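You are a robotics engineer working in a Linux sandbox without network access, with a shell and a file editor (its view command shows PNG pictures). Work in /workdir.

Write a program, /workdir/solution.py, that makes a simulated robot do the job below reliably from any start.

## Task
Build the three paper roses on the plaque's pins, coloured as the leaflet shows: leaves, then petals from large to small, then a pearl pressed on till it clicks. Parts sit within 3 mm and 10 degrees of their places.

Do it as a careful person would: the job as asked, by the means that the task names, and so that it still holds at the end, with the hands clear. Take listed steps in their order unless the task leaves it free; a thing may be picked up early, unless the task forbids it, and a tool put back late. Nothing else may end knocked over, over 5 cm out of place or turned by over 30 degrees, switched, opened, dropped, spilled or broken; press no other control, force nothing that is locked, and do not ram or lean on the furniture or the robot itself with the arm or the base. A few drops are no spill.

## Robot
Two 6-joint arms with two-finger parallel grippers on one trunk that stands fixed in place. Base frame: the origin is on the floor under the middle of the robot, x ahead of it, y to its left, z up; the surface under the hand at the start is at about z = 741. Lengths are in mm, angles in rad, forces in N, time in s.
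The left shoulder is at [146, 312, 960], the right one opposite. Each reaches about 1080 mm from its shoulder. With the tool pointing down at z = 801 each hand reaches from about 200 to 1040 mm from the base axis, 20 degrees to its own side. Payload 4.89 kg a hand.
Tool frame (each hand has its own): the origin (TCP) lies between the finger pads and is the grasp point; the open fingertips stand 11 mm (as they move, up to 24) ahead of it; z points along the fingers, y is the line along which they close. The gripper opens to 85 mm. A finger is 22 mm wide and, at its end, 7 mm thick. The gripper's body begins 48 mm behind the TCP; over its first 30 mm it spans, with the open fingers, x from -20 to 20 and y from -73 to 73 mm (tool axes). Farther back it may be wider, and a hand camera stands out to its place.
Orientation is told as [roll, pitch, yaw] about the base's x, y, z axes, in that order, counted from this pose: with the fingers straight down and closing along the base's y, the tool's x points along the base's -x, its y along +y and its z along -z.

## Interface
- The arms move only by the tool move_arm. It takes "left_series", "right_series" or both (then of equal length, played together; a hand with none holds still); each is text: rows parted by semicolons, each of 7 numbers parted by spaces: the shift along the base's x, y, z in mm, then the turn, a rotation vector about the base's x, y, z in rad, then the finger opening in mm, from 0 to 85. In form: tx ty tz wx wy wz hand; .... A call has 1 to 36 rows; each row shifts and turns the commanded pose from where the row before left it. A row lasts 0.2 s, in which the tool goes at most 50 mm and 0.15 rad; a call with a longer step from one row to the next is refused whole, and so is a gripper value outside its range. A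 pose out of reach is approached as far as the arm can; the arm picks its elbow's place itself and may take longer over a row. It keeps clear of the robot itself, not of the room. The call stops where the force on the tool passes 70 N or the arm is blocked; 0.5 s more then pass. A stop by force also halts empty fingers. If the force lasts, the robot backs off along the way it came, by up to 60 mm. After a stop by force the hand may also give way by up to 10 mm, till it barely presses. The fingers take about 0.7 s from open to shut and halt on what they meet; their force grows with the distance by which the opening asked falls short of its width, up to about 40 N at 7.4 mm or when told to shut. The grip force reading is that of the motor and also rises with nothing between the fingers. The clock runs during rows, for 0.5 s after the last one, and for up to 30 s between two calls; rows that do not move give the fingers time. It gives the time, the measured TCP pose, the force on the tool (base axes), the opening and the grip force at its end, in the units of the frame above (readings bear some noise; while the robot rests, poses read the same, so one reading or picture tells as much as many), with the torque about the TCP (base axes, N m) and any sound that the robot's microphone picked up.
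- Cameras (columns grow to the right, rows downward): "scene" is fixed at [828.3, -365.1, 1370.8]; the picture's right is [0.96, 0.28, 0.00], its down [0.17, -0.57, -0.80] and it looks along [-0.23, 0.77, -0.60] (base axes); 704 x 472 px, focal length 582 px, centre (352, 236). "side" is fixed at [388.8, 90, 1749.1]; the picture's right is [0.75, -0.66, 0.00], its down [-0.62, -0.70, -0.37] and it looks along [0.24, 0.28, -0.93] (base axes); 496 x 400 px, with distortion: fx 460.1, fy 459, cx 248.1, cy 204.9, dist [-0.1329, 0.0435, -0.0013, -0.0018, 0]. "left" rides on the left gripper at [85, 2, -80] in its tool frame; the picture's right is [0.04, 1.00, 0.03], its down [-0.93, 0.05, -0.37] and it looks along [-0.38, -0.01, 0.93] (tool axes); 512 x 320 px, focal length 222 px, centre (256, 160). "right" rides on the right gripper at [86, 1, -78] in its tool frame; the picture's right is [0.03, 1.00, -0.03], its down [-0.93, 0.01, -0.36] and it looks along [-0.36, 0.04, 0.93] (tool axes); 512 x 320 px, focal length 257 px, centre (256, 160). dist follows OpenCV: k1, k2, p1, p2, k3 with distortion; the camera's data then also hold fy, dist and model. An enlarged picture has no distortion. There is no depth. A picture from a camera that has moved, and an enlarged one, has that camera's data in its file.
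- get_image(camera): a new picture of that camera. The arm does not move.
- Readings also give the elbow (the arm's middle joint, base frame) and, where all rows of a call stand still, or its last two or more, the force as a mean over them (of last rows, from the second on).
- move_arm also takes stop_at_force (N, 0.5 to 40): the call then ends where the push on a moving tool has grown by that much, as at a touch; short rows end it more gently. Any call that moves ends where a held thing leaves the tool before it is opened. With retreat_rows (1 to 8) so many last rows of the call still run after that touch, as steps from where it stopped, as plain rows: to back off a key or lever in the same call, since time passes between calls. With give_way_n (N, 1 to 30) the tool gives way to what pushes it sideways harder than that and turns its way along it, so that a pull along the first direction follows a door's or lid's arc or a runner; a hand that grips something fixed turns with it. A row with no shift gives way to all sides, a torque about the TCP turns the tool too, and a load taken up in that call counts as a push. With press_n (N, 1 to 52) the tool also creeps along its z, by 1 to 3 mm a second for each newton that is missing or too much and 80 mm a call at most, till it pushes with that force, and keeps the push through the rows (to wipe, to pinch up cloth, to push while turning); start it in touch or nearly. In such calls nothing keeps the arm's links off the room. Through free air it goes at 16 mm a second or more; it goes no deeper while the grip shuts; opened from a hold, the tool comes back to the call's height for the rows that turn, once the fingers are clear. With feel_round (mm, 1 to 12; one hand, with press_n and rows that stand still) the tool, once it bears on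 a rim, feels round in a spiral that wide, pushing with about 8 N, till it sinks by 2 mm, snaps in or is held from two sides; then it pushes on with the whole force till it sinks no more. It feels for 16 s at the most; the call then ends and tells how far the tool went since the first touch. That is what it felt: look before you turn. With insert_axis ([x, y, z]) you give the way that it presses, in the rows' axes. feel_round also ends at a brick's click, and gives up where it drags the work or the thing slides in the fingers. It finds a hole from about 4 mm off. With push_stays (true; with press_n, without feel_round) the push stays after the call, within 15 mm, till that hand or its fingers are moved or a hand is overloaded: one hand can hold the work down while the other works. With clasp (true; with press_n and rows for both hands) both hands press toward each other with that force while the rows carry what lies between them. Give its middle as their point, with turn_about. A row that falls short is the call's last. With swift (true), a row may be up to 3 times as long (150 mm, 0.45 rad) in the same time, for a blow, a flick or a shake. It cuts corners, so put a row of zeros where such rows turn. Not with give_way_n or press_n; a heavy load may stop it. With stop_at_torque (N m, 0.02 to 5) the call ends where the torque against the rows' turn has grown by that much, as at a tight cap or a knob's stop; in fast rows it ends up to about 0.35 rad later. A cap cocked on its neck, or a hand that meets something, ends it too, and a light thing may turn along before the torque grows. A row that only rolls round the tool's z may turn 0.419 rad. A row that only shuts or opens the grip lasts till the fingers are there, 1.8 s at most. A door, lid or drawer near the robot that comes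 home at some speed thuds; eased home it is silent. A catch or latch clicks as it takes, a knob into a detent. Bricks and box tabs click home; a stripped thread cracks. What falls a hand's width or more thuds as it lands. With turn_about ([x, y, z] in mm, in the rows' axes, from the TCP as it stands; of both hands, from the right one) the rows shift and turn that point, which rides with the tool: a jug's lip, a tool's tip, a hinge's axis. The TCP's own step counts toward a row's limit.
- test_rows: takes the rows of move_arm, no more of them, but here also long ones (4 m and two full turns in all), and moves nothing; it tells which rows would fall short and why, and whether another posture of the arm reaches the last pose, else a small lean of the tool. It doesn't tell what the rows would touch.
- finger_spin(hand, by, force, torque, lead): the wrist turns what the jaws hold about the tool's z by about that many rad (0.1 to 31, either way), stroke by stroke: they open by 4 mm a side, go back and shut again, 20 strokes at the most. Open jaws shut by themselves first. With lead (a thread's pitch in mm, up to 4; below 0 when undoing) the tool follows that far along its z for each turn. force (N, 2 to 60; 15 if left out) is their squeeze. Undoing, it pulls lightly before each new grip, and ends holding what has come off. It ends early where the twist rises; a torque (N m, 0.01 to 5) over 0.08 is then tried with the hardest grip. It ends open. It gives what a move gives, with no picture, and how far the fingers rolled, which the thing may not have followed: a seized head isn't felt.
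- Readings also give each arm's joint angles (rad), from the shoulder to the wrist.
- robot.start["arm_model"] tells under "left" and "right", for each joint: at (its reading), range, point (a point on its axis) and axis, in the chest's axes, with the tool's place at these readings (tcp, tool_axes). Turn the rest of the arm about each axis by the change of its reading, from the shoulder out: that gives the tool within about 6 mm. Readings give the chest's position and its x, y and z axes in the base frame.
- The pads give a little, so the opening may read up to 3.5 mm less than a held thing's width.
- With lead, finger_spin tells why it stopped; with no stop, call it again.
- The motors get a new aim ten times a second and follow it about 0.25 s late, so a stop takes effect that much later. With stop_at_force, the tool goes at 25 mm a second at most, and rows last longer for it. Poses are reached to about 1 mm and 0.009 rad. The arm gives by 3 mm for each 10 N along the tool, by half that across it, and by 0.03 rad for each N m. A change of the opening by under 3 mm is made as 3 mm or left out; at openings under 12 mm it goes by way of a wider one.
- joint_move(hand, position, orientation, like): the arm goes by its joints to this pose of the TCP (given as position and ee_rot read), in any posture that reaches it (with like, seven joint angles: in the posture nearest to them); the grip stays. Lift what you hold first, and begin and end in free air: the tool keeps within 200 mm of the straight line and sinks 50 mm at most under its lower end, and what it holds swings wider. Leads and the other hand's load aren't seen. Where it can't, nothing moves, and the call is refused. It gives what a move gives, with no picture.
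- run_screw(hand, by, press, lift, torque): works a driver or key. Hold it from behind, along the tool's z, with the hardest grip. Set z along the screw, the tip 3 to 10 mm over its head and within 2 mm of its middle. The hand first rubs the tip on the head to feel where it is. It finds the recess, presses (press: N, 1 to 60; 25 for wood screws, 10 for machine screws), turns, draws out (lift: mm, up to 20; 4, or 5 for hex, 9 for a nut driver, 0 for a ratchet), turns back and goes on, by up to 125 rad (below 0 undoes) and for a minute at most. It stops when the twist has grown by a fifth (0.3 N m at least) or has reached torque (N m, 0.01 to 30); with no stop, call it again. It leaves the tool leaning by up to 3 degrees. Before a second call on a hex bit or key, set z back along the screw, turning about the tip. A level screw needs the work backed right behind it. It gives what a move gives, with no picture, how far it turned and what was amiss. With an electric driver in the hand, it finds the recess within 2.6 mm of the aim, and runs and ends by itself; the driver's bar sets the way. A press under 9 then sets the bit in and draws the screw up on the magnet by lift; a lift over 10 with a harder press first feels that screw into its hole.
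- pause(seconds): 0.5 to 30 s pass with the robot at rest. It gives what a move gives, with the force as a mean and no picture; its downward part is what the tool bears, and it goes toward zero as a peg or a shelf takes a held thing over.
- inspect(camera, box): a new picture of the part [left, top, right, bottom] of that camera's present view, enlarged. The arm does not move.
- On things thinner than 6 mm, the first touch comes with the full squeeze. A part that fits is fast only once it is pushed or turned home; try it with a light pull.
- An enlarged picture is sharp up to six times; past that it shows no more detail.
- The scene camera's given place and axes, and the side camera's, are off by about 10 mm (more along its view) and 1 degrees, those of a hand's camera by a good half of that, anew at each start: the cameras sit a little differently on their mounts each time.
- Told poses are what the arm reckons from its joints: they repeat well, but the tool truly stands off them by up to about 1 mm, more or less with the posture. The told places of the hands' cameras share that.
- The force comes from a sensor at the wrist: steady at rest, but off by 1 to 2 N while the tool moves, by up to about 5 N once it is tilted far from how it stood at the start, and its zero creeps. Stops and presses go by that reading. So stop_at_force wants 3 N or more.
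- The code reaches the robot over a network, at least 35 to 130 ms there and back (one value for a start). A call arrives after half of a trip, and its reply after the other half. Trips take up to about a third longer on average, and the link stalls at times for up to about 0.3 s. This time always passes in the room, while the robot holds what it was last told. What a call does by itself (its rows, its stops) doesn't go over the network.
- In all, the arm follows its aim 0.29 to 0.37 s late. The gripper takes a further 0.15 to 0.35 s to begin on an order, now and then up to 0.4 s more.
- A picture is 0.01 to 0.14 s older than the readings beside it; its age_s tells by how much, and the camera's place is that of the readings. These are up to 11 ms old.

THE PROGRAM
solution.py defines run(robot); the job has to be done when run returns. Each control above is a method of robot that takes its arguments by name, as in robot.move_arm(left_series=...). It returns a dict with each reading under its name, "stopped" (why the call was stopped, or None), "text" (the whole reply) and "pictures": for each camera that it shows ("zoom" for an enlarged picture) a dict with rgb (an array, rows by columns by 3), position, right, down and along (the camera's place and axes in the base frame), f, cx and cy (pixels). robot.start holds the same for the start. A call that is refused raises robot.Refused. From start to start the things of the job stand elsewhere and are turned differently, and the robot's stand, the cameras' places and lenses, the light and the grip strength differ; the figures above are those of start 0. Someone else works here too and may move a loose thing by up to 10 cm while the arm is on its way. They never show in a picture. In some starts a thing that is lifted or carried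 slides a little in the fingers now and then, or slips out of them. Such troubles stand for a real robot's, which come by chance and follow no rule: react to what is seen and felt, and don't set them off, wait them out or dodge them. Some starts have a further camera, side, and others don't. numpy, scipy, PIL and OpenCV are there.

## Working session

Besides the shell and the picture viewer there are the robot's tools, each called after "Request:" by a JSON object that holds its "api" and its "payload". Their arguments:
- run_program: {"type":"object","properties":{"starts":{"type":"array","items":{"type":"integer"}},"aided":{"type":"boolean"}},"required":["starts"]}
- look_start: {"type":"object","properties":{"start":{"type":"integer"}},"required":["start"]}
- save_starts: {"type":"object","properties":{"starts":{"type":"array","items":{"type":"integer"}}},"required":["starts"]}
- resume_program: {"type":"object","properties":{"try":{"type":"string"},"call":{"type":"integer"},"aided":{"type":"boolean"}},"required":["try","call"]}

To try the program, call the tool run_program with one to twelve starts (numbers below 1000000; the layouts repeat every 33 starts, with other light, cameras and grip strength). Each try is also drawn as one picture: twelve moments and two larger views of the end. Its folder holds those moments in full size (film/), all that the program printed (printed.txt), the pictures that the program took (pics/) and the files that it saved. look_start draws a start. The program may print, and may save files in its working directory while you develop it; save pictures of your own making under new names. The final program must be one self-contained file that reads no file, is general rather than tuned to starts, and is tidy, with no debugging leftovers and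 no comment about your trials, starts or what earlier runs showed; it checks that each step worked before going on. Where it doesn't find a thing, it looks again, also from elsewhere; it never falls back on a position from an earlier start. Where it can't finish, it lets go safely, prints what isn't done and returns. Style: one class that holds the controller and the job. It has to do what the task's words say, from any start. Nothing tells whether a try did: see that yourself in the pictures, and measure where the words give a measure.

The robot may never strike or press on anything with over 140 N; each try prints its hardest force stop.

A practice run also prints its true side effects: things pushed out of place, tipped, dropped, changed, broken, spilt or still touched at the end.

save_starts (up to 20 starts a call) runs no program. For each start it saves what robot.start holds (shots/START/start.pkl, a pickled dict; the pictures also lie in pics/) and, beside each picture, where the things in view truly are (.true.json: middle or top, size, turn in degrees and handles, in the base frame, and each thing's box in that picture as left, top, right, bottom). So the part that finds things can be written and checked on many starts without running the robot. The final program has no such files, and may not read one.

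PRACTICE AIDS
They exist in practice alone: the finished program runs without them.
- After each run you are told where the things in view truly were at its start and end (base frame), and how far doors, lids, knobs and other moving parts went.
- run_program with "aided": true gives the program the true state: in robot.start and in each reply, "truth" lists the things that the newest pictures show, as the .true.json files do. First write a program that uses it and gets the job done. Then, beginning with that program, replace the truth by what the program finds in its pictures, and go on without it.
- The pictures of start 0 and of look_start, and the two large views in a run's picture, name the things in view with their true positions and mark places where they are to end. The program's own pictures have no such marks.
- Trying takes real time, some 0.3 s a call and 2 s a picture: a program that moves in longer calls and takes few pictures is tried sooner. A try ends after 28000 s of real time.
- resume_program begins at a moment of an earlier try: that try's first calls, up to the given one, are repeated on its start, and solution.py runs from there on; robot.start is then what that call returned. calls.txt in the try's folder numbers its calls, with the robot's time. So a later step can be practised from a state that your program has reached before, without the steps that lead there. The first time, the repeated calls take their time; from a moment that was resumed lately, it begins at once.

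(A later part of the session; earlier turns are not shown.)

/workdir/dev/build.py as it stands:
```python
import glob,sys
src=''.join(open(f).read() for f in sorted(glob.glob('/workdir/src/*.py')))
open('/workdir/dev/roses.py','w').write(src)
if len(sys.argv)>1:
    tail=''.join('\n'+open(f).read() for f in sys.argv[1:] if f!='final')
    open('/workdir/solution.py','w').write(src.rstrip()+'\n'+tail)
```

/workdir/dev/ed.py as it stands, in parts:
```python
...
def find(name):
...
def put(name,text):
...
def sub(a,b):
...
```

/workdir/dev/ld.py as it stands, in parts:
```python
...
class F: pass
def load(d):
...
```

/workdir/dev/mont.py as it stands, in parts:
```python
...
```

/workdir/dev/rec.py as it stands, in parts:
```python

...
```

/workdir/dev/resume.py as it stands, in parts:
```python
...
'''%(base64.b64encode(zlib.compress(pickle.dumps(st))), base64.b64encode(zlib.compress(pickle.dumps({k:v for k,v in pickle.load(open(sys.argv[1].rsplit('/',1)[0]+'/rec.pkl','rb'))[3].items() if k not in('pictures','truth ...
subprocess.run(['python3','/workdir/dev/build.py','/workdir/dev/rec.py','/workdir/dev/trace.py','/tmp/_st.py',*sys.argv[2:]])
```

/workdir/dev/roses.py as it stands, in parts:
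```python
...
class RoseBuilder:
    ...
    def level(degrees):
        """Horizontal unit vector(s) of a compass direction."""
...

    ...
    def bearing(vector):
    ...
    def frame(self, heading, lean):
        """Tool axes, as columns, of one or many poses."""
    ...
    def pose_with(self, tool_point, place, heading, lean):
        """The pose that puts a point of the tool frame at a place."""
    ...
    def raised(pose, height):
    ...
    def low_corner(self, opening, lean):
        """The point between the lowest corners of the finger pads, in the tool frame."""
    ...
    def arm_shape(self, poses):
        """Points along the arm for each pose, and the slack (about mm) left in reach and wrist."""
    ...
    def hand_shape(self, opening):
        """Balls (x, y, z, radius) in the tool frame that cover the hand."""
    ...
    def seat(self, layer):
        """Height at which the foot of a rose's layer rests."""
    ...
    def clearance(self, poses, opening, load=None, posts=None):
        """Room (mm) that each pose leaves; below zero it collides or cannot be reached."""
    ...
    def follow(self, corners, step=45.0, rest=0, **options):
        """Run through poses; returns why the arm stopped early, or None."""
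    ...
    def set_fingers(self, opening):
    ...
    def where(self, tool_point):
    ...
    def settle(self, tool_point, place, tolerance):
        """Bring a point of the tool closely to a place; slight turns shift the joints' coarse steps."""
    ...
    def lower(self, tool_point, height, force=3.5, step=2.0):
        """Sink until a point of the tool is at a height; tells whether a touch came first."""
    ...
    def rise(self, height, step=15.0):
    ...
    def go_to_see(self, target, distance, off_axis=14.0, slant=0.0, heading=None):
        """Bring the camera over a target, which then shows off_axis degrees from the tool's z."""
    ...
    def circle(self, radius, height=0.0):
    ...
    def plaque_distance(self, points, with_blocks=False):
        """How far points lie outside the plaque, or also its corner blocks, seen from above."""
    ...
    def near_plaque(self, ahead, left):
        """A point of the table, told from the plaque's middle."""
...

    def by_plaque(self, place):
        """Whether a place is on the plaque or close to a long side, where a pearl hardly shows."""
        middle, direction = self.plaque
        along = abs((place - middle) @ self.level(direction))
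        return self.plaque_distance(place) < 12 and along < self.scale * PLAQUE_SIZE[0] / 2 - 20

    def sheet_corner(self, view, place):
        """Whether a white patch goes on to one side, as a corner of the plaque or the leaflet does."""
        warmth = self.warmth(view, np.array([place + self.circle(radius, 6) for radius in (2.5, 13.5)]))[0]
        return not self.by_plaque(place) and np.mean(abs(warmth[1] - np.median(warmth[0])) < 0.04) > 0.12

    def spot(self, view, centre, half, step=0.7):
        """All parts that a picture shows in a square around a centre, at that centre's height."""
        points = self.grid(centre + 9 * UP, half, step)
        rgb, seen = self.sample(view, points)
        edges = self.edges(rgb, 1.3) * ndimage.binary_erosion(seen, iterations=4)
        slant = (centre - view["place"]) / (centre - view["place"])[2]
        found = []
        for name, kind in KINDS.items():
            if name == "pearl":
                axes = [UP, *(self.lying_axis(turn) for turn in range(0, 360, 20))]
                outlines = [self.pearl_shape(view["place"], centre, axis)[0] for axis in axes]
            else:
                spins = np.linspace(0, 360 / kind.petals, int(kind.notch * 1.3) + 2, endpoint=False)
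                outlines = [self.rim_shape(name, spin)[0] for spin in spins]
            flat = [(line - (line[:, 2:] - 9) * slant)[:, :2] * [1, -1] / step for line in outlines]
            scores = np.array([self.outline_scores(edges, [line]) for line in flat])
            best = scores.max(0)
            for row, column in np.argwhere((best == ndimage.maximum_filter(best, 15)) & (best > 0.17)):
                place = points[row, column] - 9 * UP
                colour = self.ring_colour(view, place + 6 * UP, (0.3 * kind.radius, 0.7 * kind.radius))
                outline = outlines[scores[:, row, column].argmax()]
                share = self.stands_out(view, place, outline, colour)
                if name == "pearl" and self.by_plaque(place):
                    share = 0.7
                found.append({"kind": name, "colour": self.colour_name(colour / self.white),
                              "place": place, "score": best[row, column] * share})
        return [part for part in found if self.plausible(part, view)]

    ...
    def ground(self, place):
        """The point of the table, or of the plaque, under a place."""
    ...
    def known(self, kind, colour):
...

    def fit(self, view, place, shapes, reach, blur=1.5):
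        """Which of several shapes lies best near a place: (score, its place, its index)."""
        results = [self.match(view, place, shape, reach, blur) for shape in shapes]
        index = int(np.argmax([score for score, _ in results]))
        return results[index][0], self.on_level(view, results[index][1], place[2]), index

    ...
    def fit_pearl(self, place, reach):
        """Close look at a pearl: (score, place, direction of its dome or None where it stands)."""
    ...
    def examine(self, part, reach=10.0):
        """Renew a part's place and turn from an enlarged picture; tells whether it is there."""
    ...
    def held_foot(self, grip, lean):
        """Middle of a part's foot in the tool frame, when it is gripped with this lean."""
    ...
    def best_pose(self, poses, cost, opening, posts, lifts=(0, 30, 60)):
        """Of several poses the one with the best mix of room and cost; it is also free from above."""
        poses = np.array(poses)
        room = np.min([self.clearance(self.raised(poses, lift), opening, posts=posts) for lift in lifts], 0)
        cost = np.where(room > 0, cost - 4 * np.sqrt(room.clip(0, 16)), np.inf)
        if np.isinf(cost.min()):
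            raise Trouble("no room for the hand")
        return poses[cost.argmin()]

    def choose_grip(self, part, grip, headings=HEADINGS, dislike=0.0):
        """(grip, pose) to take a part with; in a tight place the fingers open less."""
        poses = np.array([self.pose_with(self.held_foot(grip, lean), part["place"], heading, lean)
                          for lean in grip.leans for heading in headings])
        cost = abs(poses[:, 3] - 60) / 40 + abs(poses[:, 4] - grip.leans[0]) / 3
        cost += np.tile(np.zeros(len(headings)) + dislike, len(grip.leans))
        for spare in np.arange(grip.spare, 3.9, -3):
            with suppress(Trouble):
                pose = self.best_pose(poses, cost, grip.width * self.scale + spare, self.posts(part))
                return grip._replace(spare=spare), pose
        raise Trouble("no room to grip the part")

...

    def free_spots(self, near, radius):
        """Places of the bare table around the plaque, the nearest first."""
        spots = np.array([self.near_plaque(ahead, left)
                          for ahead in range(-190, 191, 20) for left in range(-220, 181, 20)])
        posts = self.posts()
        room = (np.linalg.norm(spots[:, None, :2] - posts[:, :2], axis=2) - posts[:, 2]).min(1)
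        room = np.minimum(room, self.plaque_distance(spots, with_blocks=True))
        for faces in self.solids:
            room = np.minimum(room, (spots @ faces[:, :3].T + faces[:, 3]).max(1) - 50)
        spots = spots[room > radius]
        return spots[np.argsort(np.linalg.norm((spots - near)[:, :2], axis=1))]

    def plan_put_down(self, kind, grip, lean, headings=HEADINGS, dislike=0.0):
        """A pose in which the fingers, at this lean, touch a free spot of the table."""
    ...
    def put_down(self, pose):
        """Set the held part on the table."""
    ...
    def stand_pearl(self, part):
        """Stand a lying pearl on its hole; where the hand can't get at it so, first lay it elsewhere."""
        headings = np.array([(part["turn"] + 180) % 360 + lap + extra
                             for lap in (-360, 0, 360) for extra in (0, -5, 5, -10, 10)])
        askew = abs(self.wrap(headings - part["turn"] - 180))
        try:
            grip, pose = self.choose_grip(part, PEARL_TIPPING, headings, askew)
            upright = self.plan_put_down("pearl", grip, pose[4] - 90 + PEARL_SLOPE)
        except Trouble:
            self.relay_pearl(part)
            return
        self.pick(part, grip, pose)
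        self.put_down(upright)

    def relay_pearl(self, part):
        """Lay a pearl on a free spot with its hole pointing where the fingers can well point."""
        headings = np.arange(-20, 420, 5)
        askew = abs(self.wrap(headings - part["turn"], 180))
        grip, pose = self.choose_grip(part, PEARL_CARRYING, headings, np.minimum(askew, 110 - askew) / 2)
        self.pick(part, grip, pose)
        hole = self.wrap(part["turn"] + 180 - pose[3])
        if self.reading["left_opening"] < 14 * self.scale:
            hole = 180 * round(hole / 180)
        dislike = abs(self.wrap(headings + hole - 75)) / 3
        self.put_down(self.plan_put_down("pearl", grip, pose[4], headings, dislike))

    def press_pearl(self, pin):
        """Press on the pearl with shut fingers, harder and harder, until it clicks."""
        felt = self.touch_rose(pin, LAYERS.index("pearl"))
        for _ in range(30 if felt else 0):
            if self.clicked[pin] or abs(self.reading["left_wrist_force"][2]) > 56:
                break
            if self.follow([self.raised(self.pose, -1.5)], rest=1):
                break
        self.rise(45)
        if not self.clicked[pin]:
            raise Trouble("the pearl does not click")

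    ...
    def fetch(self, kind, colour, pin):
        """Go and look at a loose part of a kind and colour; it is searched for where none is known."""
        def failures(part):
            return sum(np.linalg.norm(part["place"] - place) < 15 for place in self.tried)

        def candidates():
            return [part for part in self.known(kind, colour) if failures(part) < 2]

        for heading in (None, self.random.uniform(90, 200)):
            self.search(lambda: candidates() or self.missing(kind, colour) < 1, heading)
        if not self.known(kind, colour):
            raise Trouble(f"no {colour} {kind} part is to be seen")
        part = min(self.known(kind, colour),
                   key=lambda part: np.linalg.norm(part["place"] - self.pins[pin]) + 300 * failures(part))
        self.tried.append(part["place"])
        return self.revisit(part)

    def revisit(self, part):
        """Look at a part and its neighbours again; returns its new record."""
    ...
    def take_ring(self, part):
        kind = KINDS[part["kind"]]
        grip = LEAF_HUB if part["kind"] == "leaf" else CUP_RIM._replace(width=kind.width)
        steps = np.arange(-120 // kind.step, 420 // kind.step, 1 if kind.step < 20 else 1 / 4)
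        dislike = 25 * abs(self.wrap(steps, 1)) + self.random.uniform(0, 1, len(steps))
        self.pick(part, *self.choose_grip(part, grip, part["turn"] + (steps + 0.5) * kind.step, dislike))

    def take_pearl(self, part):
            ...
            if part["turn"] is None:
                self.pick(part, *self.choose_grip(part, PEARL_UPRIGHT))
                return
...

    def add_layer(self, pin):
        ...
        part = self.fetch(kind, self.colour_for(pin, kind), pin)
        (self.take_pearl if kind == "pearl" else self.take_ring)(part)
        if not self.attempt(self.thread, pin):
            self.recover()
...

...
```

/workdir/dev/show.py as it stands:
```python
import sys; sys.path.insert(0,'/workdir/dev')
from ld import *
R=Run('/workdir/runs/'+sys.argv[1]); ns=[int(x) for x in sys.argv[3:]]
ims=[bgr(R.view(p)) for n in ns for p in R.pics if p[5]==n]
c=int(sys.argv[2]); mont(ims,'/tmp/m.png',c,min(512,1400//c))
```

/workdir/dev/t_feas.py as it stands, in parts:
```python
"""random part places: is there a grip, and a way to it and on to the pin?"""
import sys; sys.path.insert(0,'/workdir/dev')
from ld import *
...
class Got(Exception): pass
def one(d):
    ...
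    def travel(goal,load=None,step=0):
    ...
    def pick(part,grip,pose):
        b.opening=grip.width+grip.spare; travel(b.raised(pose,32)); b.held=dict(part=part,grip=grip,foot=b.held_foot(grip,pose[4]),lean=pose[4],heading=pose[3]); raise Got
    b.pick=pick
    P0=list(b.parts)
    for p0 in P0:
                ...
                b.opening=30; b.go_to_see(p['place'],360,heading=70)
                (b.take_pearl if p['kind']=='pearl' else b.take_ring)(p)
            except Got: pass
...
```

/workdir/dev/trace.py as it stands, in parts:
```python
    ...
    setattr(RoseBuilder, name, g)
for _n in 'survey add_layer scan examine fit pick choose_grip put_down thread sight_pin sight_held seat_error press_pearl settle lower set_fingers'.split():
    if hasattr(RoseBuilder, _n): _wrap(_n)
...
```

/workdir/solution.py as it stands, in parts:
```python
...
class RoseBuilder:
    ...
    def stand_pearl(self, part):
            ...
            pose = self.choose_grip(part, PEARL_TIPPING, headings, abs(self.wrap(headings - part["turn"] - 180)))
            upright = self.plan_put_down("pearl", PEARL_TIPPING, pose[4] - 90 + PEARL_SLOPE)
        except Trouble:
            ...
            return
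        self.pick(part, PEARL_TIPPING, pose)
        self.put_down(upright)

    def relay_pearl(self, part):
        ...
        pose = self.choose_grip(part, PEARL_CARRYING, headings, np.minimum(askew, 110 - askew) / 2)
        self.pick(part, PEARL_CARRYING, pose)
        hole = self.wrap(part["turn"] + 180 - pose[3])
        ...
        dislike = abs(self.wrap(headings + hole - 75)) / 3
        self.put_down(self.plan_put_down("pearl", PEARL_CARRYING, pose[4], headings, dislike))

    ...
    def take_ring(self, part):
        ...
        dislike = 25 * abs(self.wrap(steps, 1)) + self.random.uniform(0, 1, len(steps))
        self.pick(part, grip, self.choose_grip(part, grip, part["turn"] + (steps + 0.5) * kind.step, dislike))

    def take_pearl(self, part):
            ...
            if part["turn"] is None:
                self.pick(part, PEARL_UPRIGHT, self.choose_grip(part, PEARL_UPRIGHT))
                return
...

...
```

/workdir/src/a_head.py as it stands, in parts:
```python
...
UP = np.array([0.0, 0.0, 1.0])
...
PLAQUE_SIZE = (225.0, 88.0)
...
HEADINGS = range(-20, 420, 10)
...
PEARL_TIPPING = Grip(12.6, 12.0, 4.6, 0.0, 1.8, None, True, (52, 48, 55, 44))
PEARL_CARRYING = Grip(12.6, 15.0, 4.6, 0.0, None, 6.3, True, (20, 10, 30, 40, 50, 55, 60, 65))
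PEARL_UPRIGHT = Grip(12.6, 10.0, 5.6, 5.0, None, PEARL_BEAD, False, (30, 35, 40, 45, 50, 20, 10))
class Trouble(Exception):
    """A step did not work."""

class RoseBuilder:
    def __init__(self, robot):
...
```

```bash
cd /workdir && cat > /tmp/e.py <<'E'
import sys; sys.path.insert(0,'/workdir/dev')
from ed import *
sub('''                if name == "pearl" and self.by_plaque(place):
                    share = 0.7
''','')
put('by_plaque','')
put('sheet_corner','''
    def sheet_corner(self, view, place):
        """Whether a white patch goes on to one side, as a corner of the plaque or the leaflet does."""
        middle, direction = self.plaque
        along = abs((place - middle) @ self.level(direction))
        if self.plaque_distance(place) < 14 and along < self.scale * PLAQUE_SIZE[0] / 2 - 20:
            return False
        warmth = self.warmth(view, np.array([place + self.circle(radius, 6) for radius in (2.5, 13.5)]))[0]
        return np.mean(abs(warmth[1] - np.median(warmth[0])) < 0.04) > 0.12
''')
put('choose_grip','''
    def choose_grip(self, part, grip, headings=HEADINGS, dislike=0.0):
        poses = np.array([self.pose_with(self.held_foot(grip, lean), part["place"], heading, lean)
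                          for lean in grip.leans for heading in headings])
        cost = abs(poses[:, 3] - 60) / 40 + abs(poses[:, 4] - grip.leans[0]) / 3
        cost += np.tile(np.zeros(len(headings)) + dislike, len(grip.leans))
        return self.best_pose(poses, cost, grip.width * self.scale + grip.spare, self.posts(part))
''')
sub('''grip, pose = self.choose_grip(part, PEARL_TIPPING''','''pose = self.choose_grip(part, PEARL_TIPPING''')
sub('''"pearl", grip, pose[4] - 90''','''"pearl", PEARL_TIPPING, pose[4] - 90''')
sub('''        self.pick(part, grip, pose)
        self.put_down(upright)''','''        self.pick(part, PEARL_TIPPING, pose)
        self.put_down(upright)''')
sub("grip, pose = self.choose_grip(part, PEARL_CARRYING,","pose = self.choose_grip(part, PEARL_CARRYING,")
sub("self.pick(part, grip, pose)","self.pick(part, PEARL_CARRYING, pose)")
sub('''self.plan_put_down("pearl", grip, pose[4]''','''self.plan_put_down("pearl", PEARL_CARRYING, pose[4]''')
sub("self.pick(part, *self.choose_grip(part, grip","self.pick(part, grip, self.choose_grip(part, grip")
sub("self.pick(part, *self.choose_grip(part, PEARL_UPRIGHT","self.pick(part, PEARL_UPRIGHT, self.choose_grip(part, PEARL_UPRIGHT")
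sub('''raise Trouble("no room for the hand")''','''raise NoRoom("no room for the hand")''')
put('free_spots','''
    def room_at(self, spots, posts):
        """How far places are from the posts and the solids and, on the table, from the plaque."""
        room = (np.linalg.norm(spots[:, None, :2] - posts[:, :2], axis=2) - posts[:, 2]).min(1)
        beside = np.minimum(room, self.plaque_distance(spots, with_blocks=True))
        room = np.where(spots[:, 2] < self.seat(0) - 1, beside, room)
        for faces in self.solids:
            room = np.minimum(room, (spots @ faces[:, :3].T + faces[:, 3]).max(1) / 2.5)
        return room

    def free_spots(self, near, radius):
        """Places of the bare table around the plaque, the nearest first."""
        spots = np.array([self.near_plaque(ahead, left)
                          for ahead in range(-190, 191, 20) for left in range(-220, 181, 20)])
        spots = spots[self.room_at(spots, self.posts()) > radius]
        return spots[np.argsort(np.linalg.norm((spots - near)[:, :2], axis=1))]

    def rake(self, part):
        """Draw a part that is hemmed in toward free room, with the shut fingertips."""
        place, posts = part["place"], self.posts(part)
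        ways = self.level(np.arange(0.0, 360, 10))
        room = sum(self.room_at(place + length * ways, posts).clip(None, 40) for length in (10, 20, 30, 40))
        way = ways[np.argmax(room + 20 * ways @ self.level(self.bearing(self.base - place)))]
        above = place + 14 * UP - way * (5 if part["kind"] == "pearl" else 0)
        corner = self.low_corner(0, 45)
        poses = np.array([self.pose_with(corner, above, heading, lean)
                          for heading in range(-20, 420, 5) for lean in range(20, 66, 5)])
        shift = np.r_[40 * way, 0, 0]
        poses = poses[self.clearance(self.raised(poses + shift, -2), 0, posts=posts) > 0]
        pose = self.best_pose(poses, abs(poses[:, 4] - 45) / 3 + abs(poses[:, 3] - 60) / 40, 0, posts)
        self.set_fingers(0)
        self.travel(self.raised(pose, 20))
        self.settle(corner, above + 6 * UP, 0.8)
        self.lower(corner, place[2] + 1.5, 3, 0.6)
        self.follow([self.pose + shift], 4, stop_at_force=10)
        self.rise(30)
        part["place"] = self.ground(place + 40 * way)
''')
sub('''        poses = np.array(poses)
        room = np.min([self.clearance(self.raised(poses, lift), opening, posts=posts) for lift in lifts], 0)
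        cost = np.where(room > 0, cost - 4 * np.sqrt(room.clip(0, 16)), np.inf)
        if np.isinf(cost.min()):
            raise NoRoom("no room for the hand")
        return poses[cost.argmin()]
''','''        poses = np.reshape(poses, (-1, 5))
        room = np.min([self.clearance(self.raised(poses, lift), opening, posts=posts) for lift in lifts], 0)
        if not np.any(room > 0):
            raise NoRoom("no room for the hand")
        return poses[np.where(room > 0, cost - 4 * np.sqrt(room.clip(0, 16)), np.inf).argmin()]
''')
sub('''class RoseBuilder:''','''class NoRoom(Trouble):
    """No pose of the hand fits."""


class RoseBuilder:''')
sub('''        (self.take_pearl if kind == "pearl" else self.take_ring)(part)
''','''        self.take(part)
''')
put('take_pearl','''
    def take(self, part):
        """Get a part into the fingers upright, raking it out or standing it up first if need be."""
        for _ in range(6):
            try:
                if part["kind"] != "pearl":
                    return self.take_ring(part)
                if part["turn"] is None:
                    return self.pick(part, PEARL_UPRIGHT, self.choose_grip(part, PEARL_UPRIGHT))
                self.stand_pearl(part)
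            except NoRoom:
                if self.held:
                    raise
                self.rake(part)
            part = self.revisit(part)
        raise Trouble("the part cannot be taken")
''')
sub('''        except Trouble:
            self.relay_pearl(part)''','''        except NoRoom:
            self.relay_pearl(part)''')
sub('''    def fit(self, view''','''    def comb_plaque(self):
        """Look closely over the plaque for a pearl, which hardly shows on it from afar."""
        places = np.array([self.ground(self.near_plaque(ahead, left))
                           for ahead in (-30, -10, 10, 30) for left in range(-90, 91, 20)])
        self.go_to_see(self.plaque[0], 300, heading=self.random.uniform(60, 200))
        finds = [self.fit_pearl(place, 15) for place in places[self.room_at(places, self.posts()) > 0]]
        place = max(finds, key=lambda find: find[0])[1]
        part = {"kind": "pearl", "colour": "white", "place": place}
        if self.examine(part):
            self.parts.append(part)

    def fit(self, view''')
sub('''        if not self.known(kind, colour):
            raise''','''        if kind == "pearl" and not self.known(kind, colour):
            self.comb_plaque()
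        if not self.known(kind, colour):
            raise''')
t=open('/workdir/dev/t_feas.py').read()
t=t.replace("(b.take_pearl if p['kind']=='pearl' else b.take_ring)(p)","b.take(p)").replace("    b.pick=pick\n","    b.pick=pick; b.set_fingers=lambda o:setattr(b,'opening',o)\n    def settle(*a): out.append('   raked'); raise Got\n    b.settle=settle\n")
open('/workdir/dev/t_feas.py','w').write(t)
t=open('/workdir/dev/trace.py').read()
t=t.replace("'survey add_layer scan","'rake comb_plaque survey add_layer scan")
open('/workdir/dev/trace.py','w').write(t)
E
python3 /tmp/e.py; python3 dev/build.py; OMP_NUM_THREADS=1 python3 dev/t_feas.py '02[78]*' 8 | grep -v tmax; ls runs/030_start23 runs/030_start25 | grep state | tr '\n' ' '; grep -n "=====" runs/030_start23/log.txt | tail -12 | tr '\n' ' '; grep -n "=====" runs/030_start25/log.txt | sed -n 18,24p | tr '\n' ' '
```

```text
   FIRST pearl [1059.  335.] no room for the hand [149, -10, 85, 792, 458, 580] pl236
   moved pearl [1117.  380.] no room for the hand [94, 16, 35, 847, 527, 633] pl287
   moved small [969. 702.] no room for the hand [14, 131, 160, 928, 541, 707] pl163
   moved small [953. 476.] no room for the hand [134, 43, 74, 807, 431, 589] pl224
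   moved pearl [ 860. -116.] no room for the hand [618, 75, 183, 322, 28, 138] pl188
   moved leaf [1089.  276.] no room for the hand [78, 58, 71, 862, 524, 665] pl247
   moved pearl [ 945. -215.] no room for the hand [588, 27, 104, 352, 78, 174] pl213
   moved pearl [ 938. -224.] no room for the hand [599, 38, 108, 342, 67, 165] pl209
   moved pearl [1094.  295.] no room for the hand [104, 16, 66, 837, 478, 616] pl252
   moved pearl [1081.  313.] no room for the hand [88, 32, 83, 853, 485, 630] pl236
   moved pearl [1095.  344.] no room for the hand [56, 64, 75, 885, 517, 663] pl244
   moved leaf [ 889. -183.] no room for the hand [612, 63, 170, 329, 45, 148] pl184
   FIRST pearl [858. 394.] no room for the hand [195, 201, 326, 743, 404, 571] pl-6
   moved small [1103.  397.] no room for the hand [78, 46, 46, 861, 533, 645] pl270
   moved small [1113.  441.] no room for the hand [33, 91, 44, 906, 576, 690] pl272
   moved small [1102.  394.] no room for the hand [81, 43, 47, 858, 530, 642] pl269
state.pkl state116.pkl state143.pkl state189.pkl state211.pkl state258.pkl state299.pkl state378.pkl state401.pkl state425.pkl state454.pkl state499.pkl state635.pkl state.pkl state118.pkl state231.pkl state259.pkl state306.pkl state330.pkl state405.pkl state428.pkl state457.pkl state479.pkl state506.pkl state534.pkl state585.pkl 301:===== 378 2 medium 324:===== 401 1 small 346:===== 425 2 small 370:===== 454 1 pearl 413:===== 510 2 pearl 430:===== 531 2 pearl 447:===== 556 2 pearl 464:===== 577 2 pearl 472:===== 583 2 pearl 519:===== 646 0 medium 527:===== 653 0 medium 538:===== 663 0 medium 421:===== 534 2 small 441:===== 560 2 small 465:===== 585 0 pearl 506:===== 644 0 pearl 527:===== 670 0 pearl 536:===== 679 0 pearl 549:===== 692 0 pearl 
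```

```bash
cd /workdir && cat > /tmp/t8.py <<'E'
import sys; sys.path.insert(0,'/workdir/dev')
from ld import *
C=[('027_start10',1117,380),('027_start7',969,702),('027_start8',953,476),('027_start9',860,-116),('028_start16',1089,276),('028_start16',945,-215),('028_start20',1094,295),('028_start20',1095,344),('028_start20',889,-183),('028_start43',1103,397),('028_start43',1113,441)]
for d,x,y in C:
    d='/workdir/runs/'+d; r=F(); r.start=pickle.load(open(d+'/rec.pkl','rb'))[3]; b=RoseBuilder(r); b.__dict__.update(pickle.load(open(d+'/state.pkl','rb'))); b.parts=[]
    p=np.array([x,y,b.table+6]); c=b.low_corner(0,45)
    P=np.array([b.pose_with(c,p,h,l) for h in range(-20,420,4) for l in range(-70,76,5)]); R=b.clearance(P,0); q=P[R.argmax()]
    S=b.solids; arm,sl=b.arm_shape(q[None]); H=b.hand_shape(0); near=q[:3]+H[:,:3]@b.frame(q[3],q[4]).T; pts=np.vstack([near,arm[0]]); rad=np.r_[H[:,3],[66]*10]
    o=[]
    for i,f in enumerate(S):
        e=(pts@f[:,:3].T+f[:,3]).max(1)-rad
        if e.min()<R.max()+12: o.append((i,int(e.argmin()),round(e.min())))
    print(d[-11:],x,y,'best %.0f'%R.max(),q[3:],'reach %.0f'%sl[0],o,len(H))
E
python3 /tmp/t8.py
```

```text
027_start10 1117 380 best -20 [ 8. 50.] reach -19 [(0, 78, -20), (1, 68, -19)] 73
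/027_start7 969 702 best 13 [264. -40.] reach 13 [(0, 41, 13)] 73
/027_start8 953 476 best 9 [24. 40.] reach 17 [(0, 78, 17), (1, 68, 9)] 73
/027_start9 860 -116 best 5 [260.  60.] reach 10 [(4, 71, 5)] 73
028_start16 1089 276 best 5 [20. 60.] reach 5 [(0, 78, 13), (1, 71, 5)] 73
028_start16 945 -215 best -15 [140. -45.] reach -15 [] 73
028_start20 1094 295 best -5 [12. 55.] reach 6 [(0, 78, 4), (1, 68, -5)] 73
028_start20 1095 344 best 3 [24. 65.] reach 3 [(0, 78, 6), (1, 71, 5)] 73
028_start20 889 -183 best -10 [276.  45.] reach -10 [(4, 71, -10)] 73
028_start43 1103 397 best -9 [16. 65.] reach -6 [(0, 78, -1), (1, 71, -9)] 73
028_start43 1113 441 best -8 [28. 60.] reach -5 [(0, 78, -8), (1, 72, 0)] 73
```

```bash
cd /workdir && cat > /tmp/e.py <<'E'
import sys; sys.path.insert(0,'/workdir/dev')
from ed import *
put('rake','''
    def plan_rake(self, part):
        """A pose with the shut fingertips just over a part, and the shift that draws it clear."""
        place, posts = part["place"], self.posts(part)
        ways = self.level(np.arange(0.0, 360, 10))
        room = sum(self.room_at(place + length * ways, posts).clip(None, 40) for length in (10, 20, 30, 40))
        homeward = ways @ self.level(self.bearing(self.base - place))
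        for way in ways[np.argsort(-room - 20 * homeward)[:8]]:
            above = place + 14 * UP - way * (5 if part["kind"] == "pearl" else 0)
            poses = np.array([self.pose_with(self.low_corner(0, lean), above, heading, lean)
                              for heading in range(-20, 420, 5) for lean in (-40, -30, *range(20, 66, 5))])
            shift = np.r_[40 * way, 0, 0]
            poses = poses[self.clearance(poses + shift, 0, posts=posts) > 0]
            with suppress(NoRoom):
                cost = abs(poses[:, 4] - 45) / 6 + abs(poses[:, 3] - 60) / 40
                return self.best_pose(poses, cost, 0, posts, (0, 25)), shift
        raise Trouble("the part lies where the hand cannot get at it")

    def rake(self, part):
        """Draw a part that is hemmed in toward free room."""
        pose, shift = self.plan_rake(part)
        self.set_fingers(0)
        self.travel(self.raised(pose, 12))
        self.lower(self.low_corner(0, pose[4]), part["place"][2] + 1.5, 3, 0.8)
        self.follow([self.pose + shift], 4, stop_at_force=10)
        self.rise(30)
        part["place"] = self.ground(part["place"] + shift[:3])
''')
t=open('/workdir/dev/t_feas.py').read()
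t=t.replace("b.settle=settle","b.lower=settle")
open('/workdir/dev/t_feas.py','w').write(t)
E
python3 /tmp/e.py; python3 dev/resume.py runs/030_start23/state635.pkl
```

```text
(no output)
```

Request:
{"api": "resume_program", "payload": {"try": "030_start23", "call": 635, "aided": true}}

```text
start 23: the program ran to its end; ended at 1330 s after 255 calls; force stops 0; side effects: none; picture: runs/031_start23/film.png
truly, at the start (base frame, mm): leaf ring middle [940.0, 214.0, 736.0], turned -65.0 degrees; leaf ring middle [564.0, 174.0, 736.0], turned -170.0 degrees; leaf ring middle [734.0, 61.0, 736.0], turned 153.0 degrees; large petal cup middle [686.0, 421.0, 738.0], turned -23.0 degrees; large petal cup middle [965.0, 407.0, 738.0], turned -50.0 degrees; large petal cup middle [866.0, 139.0, 738.0], turned 111.0 degrees; medium petal cup middle [929.0, 135.0, 738.0], turned -158.0 degrees; medium petal cup middle [839.0, 436.0, 738.0], turned -62.0 degrees; medium petal cup middle [875.0, 363.0, 738.0], turned 1.0 degrees; small petal cup middle [635.0, 307.0, 738.0], turned -25.0 degrees; small petal cup middle [551.0, 296.0, 738.0], turned -102.0 degrees; small petal cup middle [837.0, 264.0, 738.0], turned -17.0 degrees; pearl stud middle [879.0, -38.0, 738.0], turned -70.0 degrees; pearl stud middle [621.0, 68.0, 738.0], turned 167.0 degrees; pearl stud middle [753.0, -3.0, 738.0], turned -177.0 degrees; street lamp middle [659.0, -169.0, 782.0], turned -113.0 degrees
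truly, at the end (base frame, mm): leaf ring middle [747.0, 316.0, 748.0], turned -97.0 degrees; leaf ring middle [730.0, 174.0, 748.0], turned -168.0 degrees; leaf ring middle [738.0, 245.0, 748.0], turned -169.0 degrees; large petal cup middle [747.0, 316.0, 755.0], turned -31.0 degrees; large petal cup middle [737.0, 245.0, 755.0], turned -37.0 degrees; large petal cup middle [729.0, 175.0, 755.0], turned 144.0 degrees; medium petal cup middle [747.0, 316.0, 760.0], turned 122.0 degrees; medium petal cup middle [738.0, 245.0, 760.0], turned -98.0 degrees; medium petal cup middle [729.0, 175.0, 760.0], turned -26.0 degrees; small petal cup middle [747.0, 316.0, 766.0], turned -9.0 degrees; small petal cup middle [738.0, 245.0, 766.0], turned -100.0 degrees; small petal cup middle [729.0, 174.0, 766.0], turned -1.0 degrees; pearl stud middle [729.0, 174.0, 775.0], turned 62.0 degrees; pearl stud middle [738.0, 245.0, 775.0], turned 90.0 degrees; pearl stud middle [747.0, 316.0, 775.0], turned 176.0 degrees; door plaque middle [729.0, 246.0, 752.0], turned -97.0 degrees
trouble: the part is no longer where it was seen
trouble: the part is no longer where it was seen
trouble: the part is no longer where it was seen
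trouble: the part is no longer where it was seen
trouble: the part is no longer where it was seen
trouble: the part is no longer where it was seen
trouble: the part is no longer where it was seen
all three roses are built
spin [0, 1, 0, 6, 0, 1, 3, -1, -1, -2, -3, 6] tilt 0
```

```bash
cd /workdir && grep -E "rake|=====|TROUBLE|examine \{pearl|!!|pick" runs/031_start23/log.txt | cut -c1-150 | head -70
```

```text
12    !!  ['heard: snap'] [-2.3, -0.1, 19.1] 0.0
===== 13 0 medium
16 examine {pearl white [671.6 197.8 732.5] 62.00} -> True TRUE pearl [-1.6 -1.8 -0.5] yaw -20.0 tilt 87 | 40 44 45
17 choose_grip TROUBLE no room for the hand
22 rake {medium pink [800.7 268.0 732.5] 24.00} -> None 
25 examine {pearl white [670.3 196.0 732.5] 244.00} -> True TRUE pearl [-0.3 -0.0 -0.5] yaw -20.0 tilt 87 | 41 41 45
25 add_layer TROUBLE the part is no longer where it was seen
===== 28 0 medium
31 examine {pearl white [671.6 197.8 732.5] 62.00} -> True TRUE pearl [-1.6 -1.8 -0.5] yaw -20.0 tilt 87 | 39 46 46
32 choose_grip TROUBLE no room for the hand
37 rake {medium pink [804.0 268.1 732.5] 20.00} -> None 
40 examine {pearl white [670.5 196.1 732.5] 244.00} -> True TRUE pearl [-0.5 -0.1 -0.5] yaw -20.0 tilt 87 | 42 44 47
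40 add_layer TROUBLE the part is no longer where it was seen
45 examine {pearl white [670.2 195.9 732.5] 246.00} -> True TRUE pearl [-0.2 0.1 -0.5] yaw -20.0 tilt 87 | 35 48 57
===== 45 0 medium
48 examine {pearl white [671.4 197.8 732.5] 62.00} -> True TRUE pearl [-1.4 -1.8 -0.5] yaw -20.0 tilt 87 | 40 45 46
49 choose_grip TROUBLE no room for the hand
54 rake {medium pink [803.6 267.5 732.5] 14.00} -> None 
57 examine {pearl white [670.6 195.9 732.5] 244.00} -> True TRUE pearl [-0.6 0.1 -0.5] yaw -20.0 tilt 87 | 41 44 45
57 add_layer TROUBLE the part is no longer where it was seen
61 examine {pearl white [670.3 195.9 732.5] 246.00} -> True TRUE pearl [-0.3 0.1 -0.5] yaw -20.0 tilt 87 | 38 45 55
===== 61 0 medium
64 examine {pearl white [671.7 198.0 732.5] 62.00} -> True TRUE pearl [-1.7 -2.0 -0.5] yaw -20.0 tilt 87 | 40 46 47
65 choose_grip TROUBLE no room for the hand
70 rake {medium pink [805.6 268.2 732.5] 10.00} -> None 
73 examine {pearl white [670.3 195.7 732.5] 244.00} -> True TRUE pearl [-0.3 0.3 -0.5] yaw -20.0 tilt 87 | 42 43 45
73 add_layer TROUBLE the part is no longer where it was seen
===== 76 0 medium
79 examine {pearl white [766.8 252.3 743.9] 264.00} -> True TRUE mediu [2.2 26.7 -0.9] yaw -140.0 tilt 0 | 24 34 37
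80 choose_grip TROUBLE no room for the hand
85 rake {medium pink [808.5 286.1 732.5] 4.00} -> None 
87 add_layer TROUBLE the part is no longer where it was seen
===== 90 0 medium
93 examine {pearl white [766.9 252.4 743.9] 262.00} -> True TRUE mediu [2.1 26.6 -0.9] yaw -140.0 tilt 0 | 24 35 37
94 choose_grip TROUBLE no room for the hand
99 rake {medium pink [808.9 286.2 732.5] 4.00} -> None 
102 examine {pearl white [773.2 305.8 732.5] } -> False TRUE mediu [-4.2 -26.8 10.5] yaw -143.0 tilt 0 | 24 29 34
103 examine {pearl white [766.2 251.9 732.5] } -> False TRUE mediu [2.8 27.1 10.5] yaw -143.0 tilt 0 | 24 32 34
104 examine {pearl white [766.9 252.4 743.9] 262.00} -> False TRUE mediu [2.1 26.6 -0.9] yaw -143.0 tilt 0 | 25 33 34
105 examine {pearl white [670.5 195.9 732.5] 242.00} -> True TRUE pearl [-0.5 0.1 -0.5] yaw -20.0 tilt 87 | 43 47 48
105 add_layer TROUBLE the part is no longer where it was seen
109 examine {pearl white [670.3 195.8 732.5] 246.00} -> True TRUE pearl [-0.3 0.2 -0.5] yaw -20.0 tilt 87 | 38 42 49
===== 109 0 medium
112 examine {pearl white [671.2 197.9 732.5] 60.00} -> True TRUE pearl [-1.2 -1.9 -0.5] yaw -20.0 tilt 87 | 41 44 44
113 choose_grip TROUBLE no room for the hand
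118 rake {medium pink [809.1 272.4 732.5] 0.00} -> None 
121 examine {pearl white [670.4 196.1 732.5] 242.00} -> True TRUE pearl [-0.4 -0.1 -0.5] yaw -20.0 tilt 87 | 41 44 46
130 pick {medium pink [800.9 274.0 732.5] 14.00} G37/10 [808.3 274.3 759.0 176.0 30.0] -> None 36.7 9.7N
===== 141 0 small
152 pick {small pink [635.1 307.2 732.5] 64.00} G26/10 [632.8 300.3 759.5 69.0 35.0] -> None 25.7 8.5N
===== 163 0 pearl
166 examine {pearl white [670.6 196.4 732.5] 244.00} -> True TRUE pearl [-0.6 -0.4 -0.5] yaw -20.0 tilt 87 | 31 51 55
166 choose_grip TROUBLE no room for the hand
166 choose_grip TROUBLE no room for the hand
171 rake {pearl white [633.0 210.1 732.5] 244.00} -> None 
173 add_layer TROUBLE the part is no longer where it was seen
===== 176 0 pearl
179 examine {pearl white [659.1 202.5 732.5] 246.00} -> True TRUE pearl [-1.1 -0.5 -0.5] yaw 155.0 tilt 88 | 33 52 66
179 choose_grip TROUBLE no room for the hand
181 examine {pearl white [658.2 202.2 732.5] 244.00} -> True TRUE pearl [-0.2 -0.2 -0.5] yaw 155.0 tilt 88 | 36 67 88
190 pick {pearl white [658.2 202.2 732.5] 244.00} G13/15 [664.0 200.7 758.8 160.0 20.0] -> None 18.3 30.8N
199 examine {pearl white [584.1 205.2 732.5] 256.00} -> True TRUE pearl [-1.1 -0.2 -0.5] yaw 166.0 tilt 87 | 31 58 74
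201 examine {pearl white [583.5 204.3 732.5] 254.00} -> True TRUE pearl [-0.5 0.7 -0.5] yaw 166.0 tilt 87 | 34 51 61
209 pick {pearl white [583.5 204.3 732.5] 254.00} G13/12 [580.7 191.7 755.9 76.0 52.0] -> None 12.1 19.9N
218 examine {pearl white [612.0 230.1 732.5] None} -> True TRUE pearl [-1.0 -1.1 2.5] yaw 175.0 tilt 0 | 79 26 26
220 examine {pearl white [611.5 229.7 732.5] None} -> True TRUE pearl [-0.5 -0.7 2.5] yaw 175.0 tilt 0 | 86 28 28
226 pick {pearl white [611.5 229.7 732.5] None} G13/10 [608.7 224.3 763.7 60.0 30.0] -> None 12.1 20.0N
251    !!  ['heard: snap'] [-3.8, -1.1, 23.1] 0.0
```

```bash
cd /workdir && python3 - <<'E'
import sys; sys.path.insert(0,'/workdir/dev')
from ld import *
rec=load('/workdir/runs/031_start23')
for n in (19,20,21,22,34,35,36,82,83,84,115,116,117,168,169,170):
    name,tag,kw,r=rec[n]; print(n,r['left_position'],np.round(np.degrees(r['left_ee_rot'])),r['left_wrist_force'],r['stopped'])
E
python3 dev/show.py 031_start23 3 17 32 49 80 94 113
```

```text
19 [766.7, 276.0, 794.7] [  0.  40. -60.] [0.9, -0.3, 2.0] None
20 [766.8, 275.8, 776.4] [  0.  40. -60.] [1.8, 0.0, 2.9] stopped in row 27 (left hand): the force on the tool changed by as much as was asked; the commanded pose now lies on the row's line, as far along as the tool got
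21 [804.7, 261.8, 776.0] [  0.  40. -60.] [1.2, 0.3, 1.3] None
22 [804.6, 262.1, 806.4] [  0.  40. -60.] [0.8, 0.1, 1.1] None
34 [769.6, 275.2, 794.3] [  0.  40. -69.] [1.3, 0.1, 2.5] None
35 [769.6, 275.3, 776.1] [  0.  40. -69.] [1.5, -0.3, 3.3] stopped in row 27 (left hand): the force on the tool changed by as much as was asked; the commanded pose now lies on the row's line, as far along as the tool got
36 [807.8, 260.8, 776.0] [ -1.  40. -70.] [0.6, 0.1, 1.8] None
82 [770.9, 272.3, 794.5] [ -0.  40. -75.] [1.2, -0.5, 2.3] None
83 [770.8, 272.3, 774.4] [  0.  40. -75.] [0.5, -0.2, 3.7] stopped in row 29 (left hand): the force on the tool changed by as much as was asked; the commanded pose now lies on the row's line, as far along as the tool got
84 [810.5, 278.5, 774.4] [ -0.  40. -75.] [0.5, 0.2, 1.6] None
115 [774.4, 273.4, 795.4] [  0.  40. -50.] [2.2, 0.4, 1.8] None
116 [775.0, 273.2, 774.5] [  0.  40. -50.] [1.9, -0.1, 2.9] stopped in row 30 (left hand): the force on the tool changed by as much as was asked; the commanded pose now lies on the row's line, as far along as the tool got
117 [814.2, 266.7, 774.2] [  0.  40. -50.] [1.3, -0.1, 1.4] None
168 [670.7, 187.7, 782.5] [  -0.   45. -120.] [-0.4, -1.2, 2.0] None
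169 [671.0, 187.2, 768.2] [  -0.   45. -120.] [0.2, -0.2, 2.5] stopped in row 21 (left hand): the force on the tool changed by as much as was asked; the commanded pose now lies on the row's line, as far along as the tool got
170 [633.3, 201.5, 768.5] [  -0.   45. -120.] [0.3, -1.0, 1.2] None
```

View /tmp/m.png

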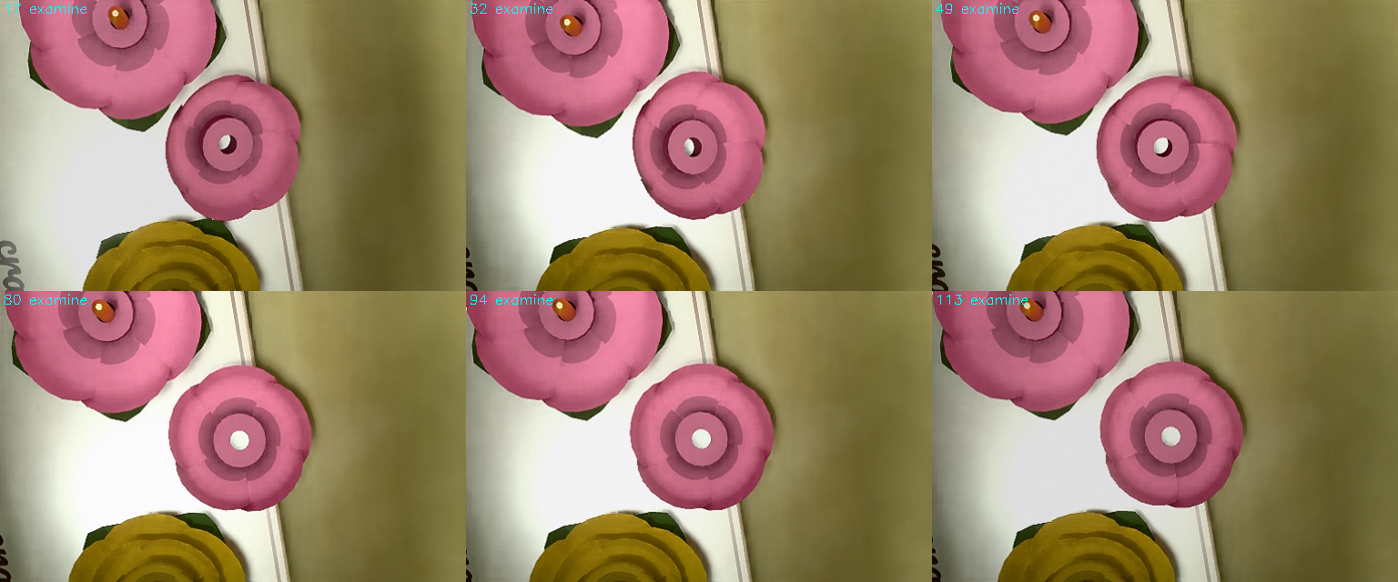

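```bash
cd /workdir && cat > /tmp/e.py <<'E'
import sys; sys.path.insert(0,'/workdir/dev')
from ed import *
sub('''        self.follow([self.pose + shift], 4, stop_at_force=10)
''','''        self.follow([self.raised(self.pose, -1.5)], rest=1)
        self.follow([self.pose + shift], 4, stop_at_force=14)
''')
sub('''part["place"] + shift[:3])''','''part["place"] + shift[:3] / 2)''')
E
python3 /tmp/e.py; python3 dev/resume.py runs/030_start23/state635.pkl
```

```text
(no output)
```

Request:
{"api": "resume_program", "payload": {"try": "030_start23", "call": 635, "aided": true}}

```text
start 23: the program ran to its end; ended at 1203 s after 224 calls; force stops 0; side effects: none; picture: runs/032_start23/film.png
truly, at the start (base frame, mm): leaf ring middle [940.0, 214.0, 736.0], turned -65.0 degrees; leaf ring middle [564.0, 174.0, 736.0], turned -170.0 degrees; leaf ring middle [734.0, 61.0, 736.0], turned 153.0 degrees; large petal cup middle [686.0, 421.0, 738.0], turned -23.0 degrees; large petal cup middle [965.0, 407.0, 738.0], turned -50.0 degrees; large petal cup middle [866.0, 139.0, 738.0], turned 111.0 degrees; medium petal cup middle [929.0, 135.0, 738.0], turned -158.0 degrees; medium petal cup middle [839.0, 436.0, 738.0], turned -62.0 degrees; medium petal cup middle [875.0, 363.0, 738.0], turned 1.0 degrees; small petal cup middle [635.0, 307.0, 738.0], turned -25.0 degrees; small petal cup middle [551.0, 296.0, 738.0], turned -102.0 degrees; small petal cup middle [837.0, 264.0, 738.0], turned -17.0 degrees; pearl stud middle [879.0, -38.0, 738.0], turned -70.0 degrees; pearl stud middle [621.0, 68.0, 738.0], turned 167.0 degrees; pearl stud middle [753.0, -3.0, 738.0], turned -177.0 degrees; street lamp middle [659.0, -169.0, 782.0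], turned -113.0 degrees
truly, at the end (base frame, mm): leaf ring middle [746.0, 316.0, 748.0], turned -93.0 degrees; leaf ring middle [729.0, 175.0, 748.0], turned -168.0 degrees; leaf ring middle [738.0, 245.0, 748.0], turned -169.0 degrees; large petal cup middle [746.0, 316.0, 755.0], turned -24.0 degrees; large petal cup middle [737.0, 245.0, 755.0], turned -37.0 degrees; large petal cup middle [729.0, 175.0, 755.0], turned 144.0 degrees; medium petal cup middle [783.0, 275.0, 744.0], turned -116.0 degrees; medium petal cup middle [737.0, 246.0, 760.0], turned -98.0 degrees; medium petal cup middle [729.0, 175.0, 760.0], turned -26.0 degrees; small petal cup middle [635.0, 307.0, 738.0], turned -25.0 degrees; small petal cup middle [738.0, 246.0, 766.0], turned -100.0 degrees; small petal cup middle [729.0, 174.0, 766.0], turned 0.0 degrees; pearl stud middle [729.0, 174.0, 775.0], turned 62.0 degrees; pearl stud middle [738.0, 245.0, 775.0], turned 90.0 degrees; pearl stud middle [670.0, 196.0, 738.0], turned -20.0 degrees; door plaque middle [728.0, 246.0, 752.0], turned -97.0 degrees
trouble: the part is no longer where it was seen
trouble: the part is no longer where it was seen
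trouble: the part is no longer where it was seen
trouble: the part is no longer where it was seen
trouble: the part is no longer where it was seen
trouble: the part is no longer where it was seen
trouble: the part is no longer where it was seen
trouble: the part is no longer where it was seen
not done: the left rose lacks: medium, small, pearl
spin [4, 1, 0, 13, 0, 1, -19, -1, -1, -18, -3, 7] tilt 87
```

```bash
cd /workdir && grep -E "rake|=====|TROUBLE|!!|pick" runs/032_start23/log.txt | cut -c1-150 | head -20; python3 dev/resume.py runs/030_start25/state585.pkl
```

```text
12    !!  ['heard: snap'] [-2.4, 0.1, 19.5] 0.0
===== 13 0 medium
17 choose_grip TROUBLE no room for the hand
23 rake {medium pink [781.9 274.9 732.5] 24.00} -> None 
27 choose_grip TROUBLE no room for the hand
33 rake {medium pink [785.5 274.2 732.5] 14.00} -> None 
40 add_layer TROUBLE the part is no longer where it was seen
===== 45 0 medium
65 add_layer TROUBLE the part is no longer where it was seen
===== 70 0 medium
90 add_layer TROUBLE the part is no longer where it was seen
===== 96 0 medium
116 add_layer TROUBLE the part is no longer where it was seen
===== 122 0 medium
141 add_layer TROUBLE the part is no longer where it was seen
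===== 146 0 medium
165 add_layer TROUBLE the part is no longer where it was seen
===== 170 0 medium
190 add_layer TROUBLE the part is no longer where it was seen
===== 196 0 medium
```

Request:
{"api": "resume_program", "payload": {"try": "030_start25", "call": 644, "aided": true}}

```text
start 25: the program ran to its end; ended at 1340 s after 265 calls; force stops 0; side effects: none; picture: runs/033_start25/film.png
truly, at the start (base frame, mm): leaf ring middle [768.0, 527.0, 751.0], turned 173.0 degrees; leaf ring middle [504.0, 583.0, 751.0], turned -81.0 degrees; leaf ring middle [862.0, 238.0, 751.0], turned 21.0 degrees; large petal cup middle [542.0, 360.0, 753.0], turned -71.0 degrees; large petal cup middle [895.0, 533.0, 753.0], turned 141.0 degrees; large petal cup middle [833.0, 657.0, 753.0], turned -174.0 degrees; medium petal cup middle [798.0, 312.0, 753.0], turned -120.0 degrees; medium petal cup middle [555.0, 427.0, 753.0], turned 23.0 degrees; medium petal cup middle [877.0, 438.0, 753.0], turned 57.0 degrees; small petal cup middle [604.0, 95.0, 753.0], turned -107.0 degrees; small petal cup middle [765.0, 472.0, 753.0], turned 17.0 degrees; small petal cup middle [567.0, 274.0, 753.0], turned -100.0 degrees; pearl stud middle [607.0, 375.0, 753.0], turned -54.0 degrees; pearl stud middle [815.0, 390.0, 753.0], turned 2.0 degrees; pearl stud middle [743.0, 202.0, 753.0], turned -165.0 degrees; street lamp middle [735.0, 87.0, 792.0], turned -134.0 degrees
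truly, at the end (base frame, mm): leaf ring middle [685.0, 499.0, 763.0], turned -161.0 degrees; leaf ring middle [697.0, 350.0, 763.0], turned -80.0 degrees; leaf ring middle [691.0, 424.0, 763.0], turned 65.0 degrees; large petal cup middle [685.0, 499.0, 771.0], turned -90.0 degrees; large petal cup middle [691.0, 424.0, 771.0], turned 159.0 degrees; large petal cup middle [697.0, 350.0, 771.0], turned -144.0 degrees; medium petal cup middle [685.0, 498.0, 777.0], turned -87.0 degrees; medium petal cup middle [691.0, 424.0, 777.0], turned 60.0 degrees; medium petal cup middle [697.0, 350.0, 777.0], turned 59.0 degrees; small petal cup middle [685.0, 499.0, 783.0], turned -82.0 degrees; small petal cup middle [691.0, 424.0, 783.0], turned 2.0 degrees; small petal cup middle [697.0, 350.0, 783.0], turned -81.0 degrees; pearl stud middle [697.0, 350.0, 792.0], turned 86.0 degrees; pearl stud middle [685.0, 498.0, 792.0], turned -171.0 degrees; pearl stud middle [691.0, 424.0, 792.0], turned 85.0 degrees; door plaque middle [681.0, 423.0, 768.0], turned -85.0 degrees
trouble: the part is no longer where it was seen
trouble: the part is not in the fingers
all three roses are built
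spin [-4, 5, 6, -5, 4, 1, -2, 1, 0, 3, -3, 4] tilt 0
```

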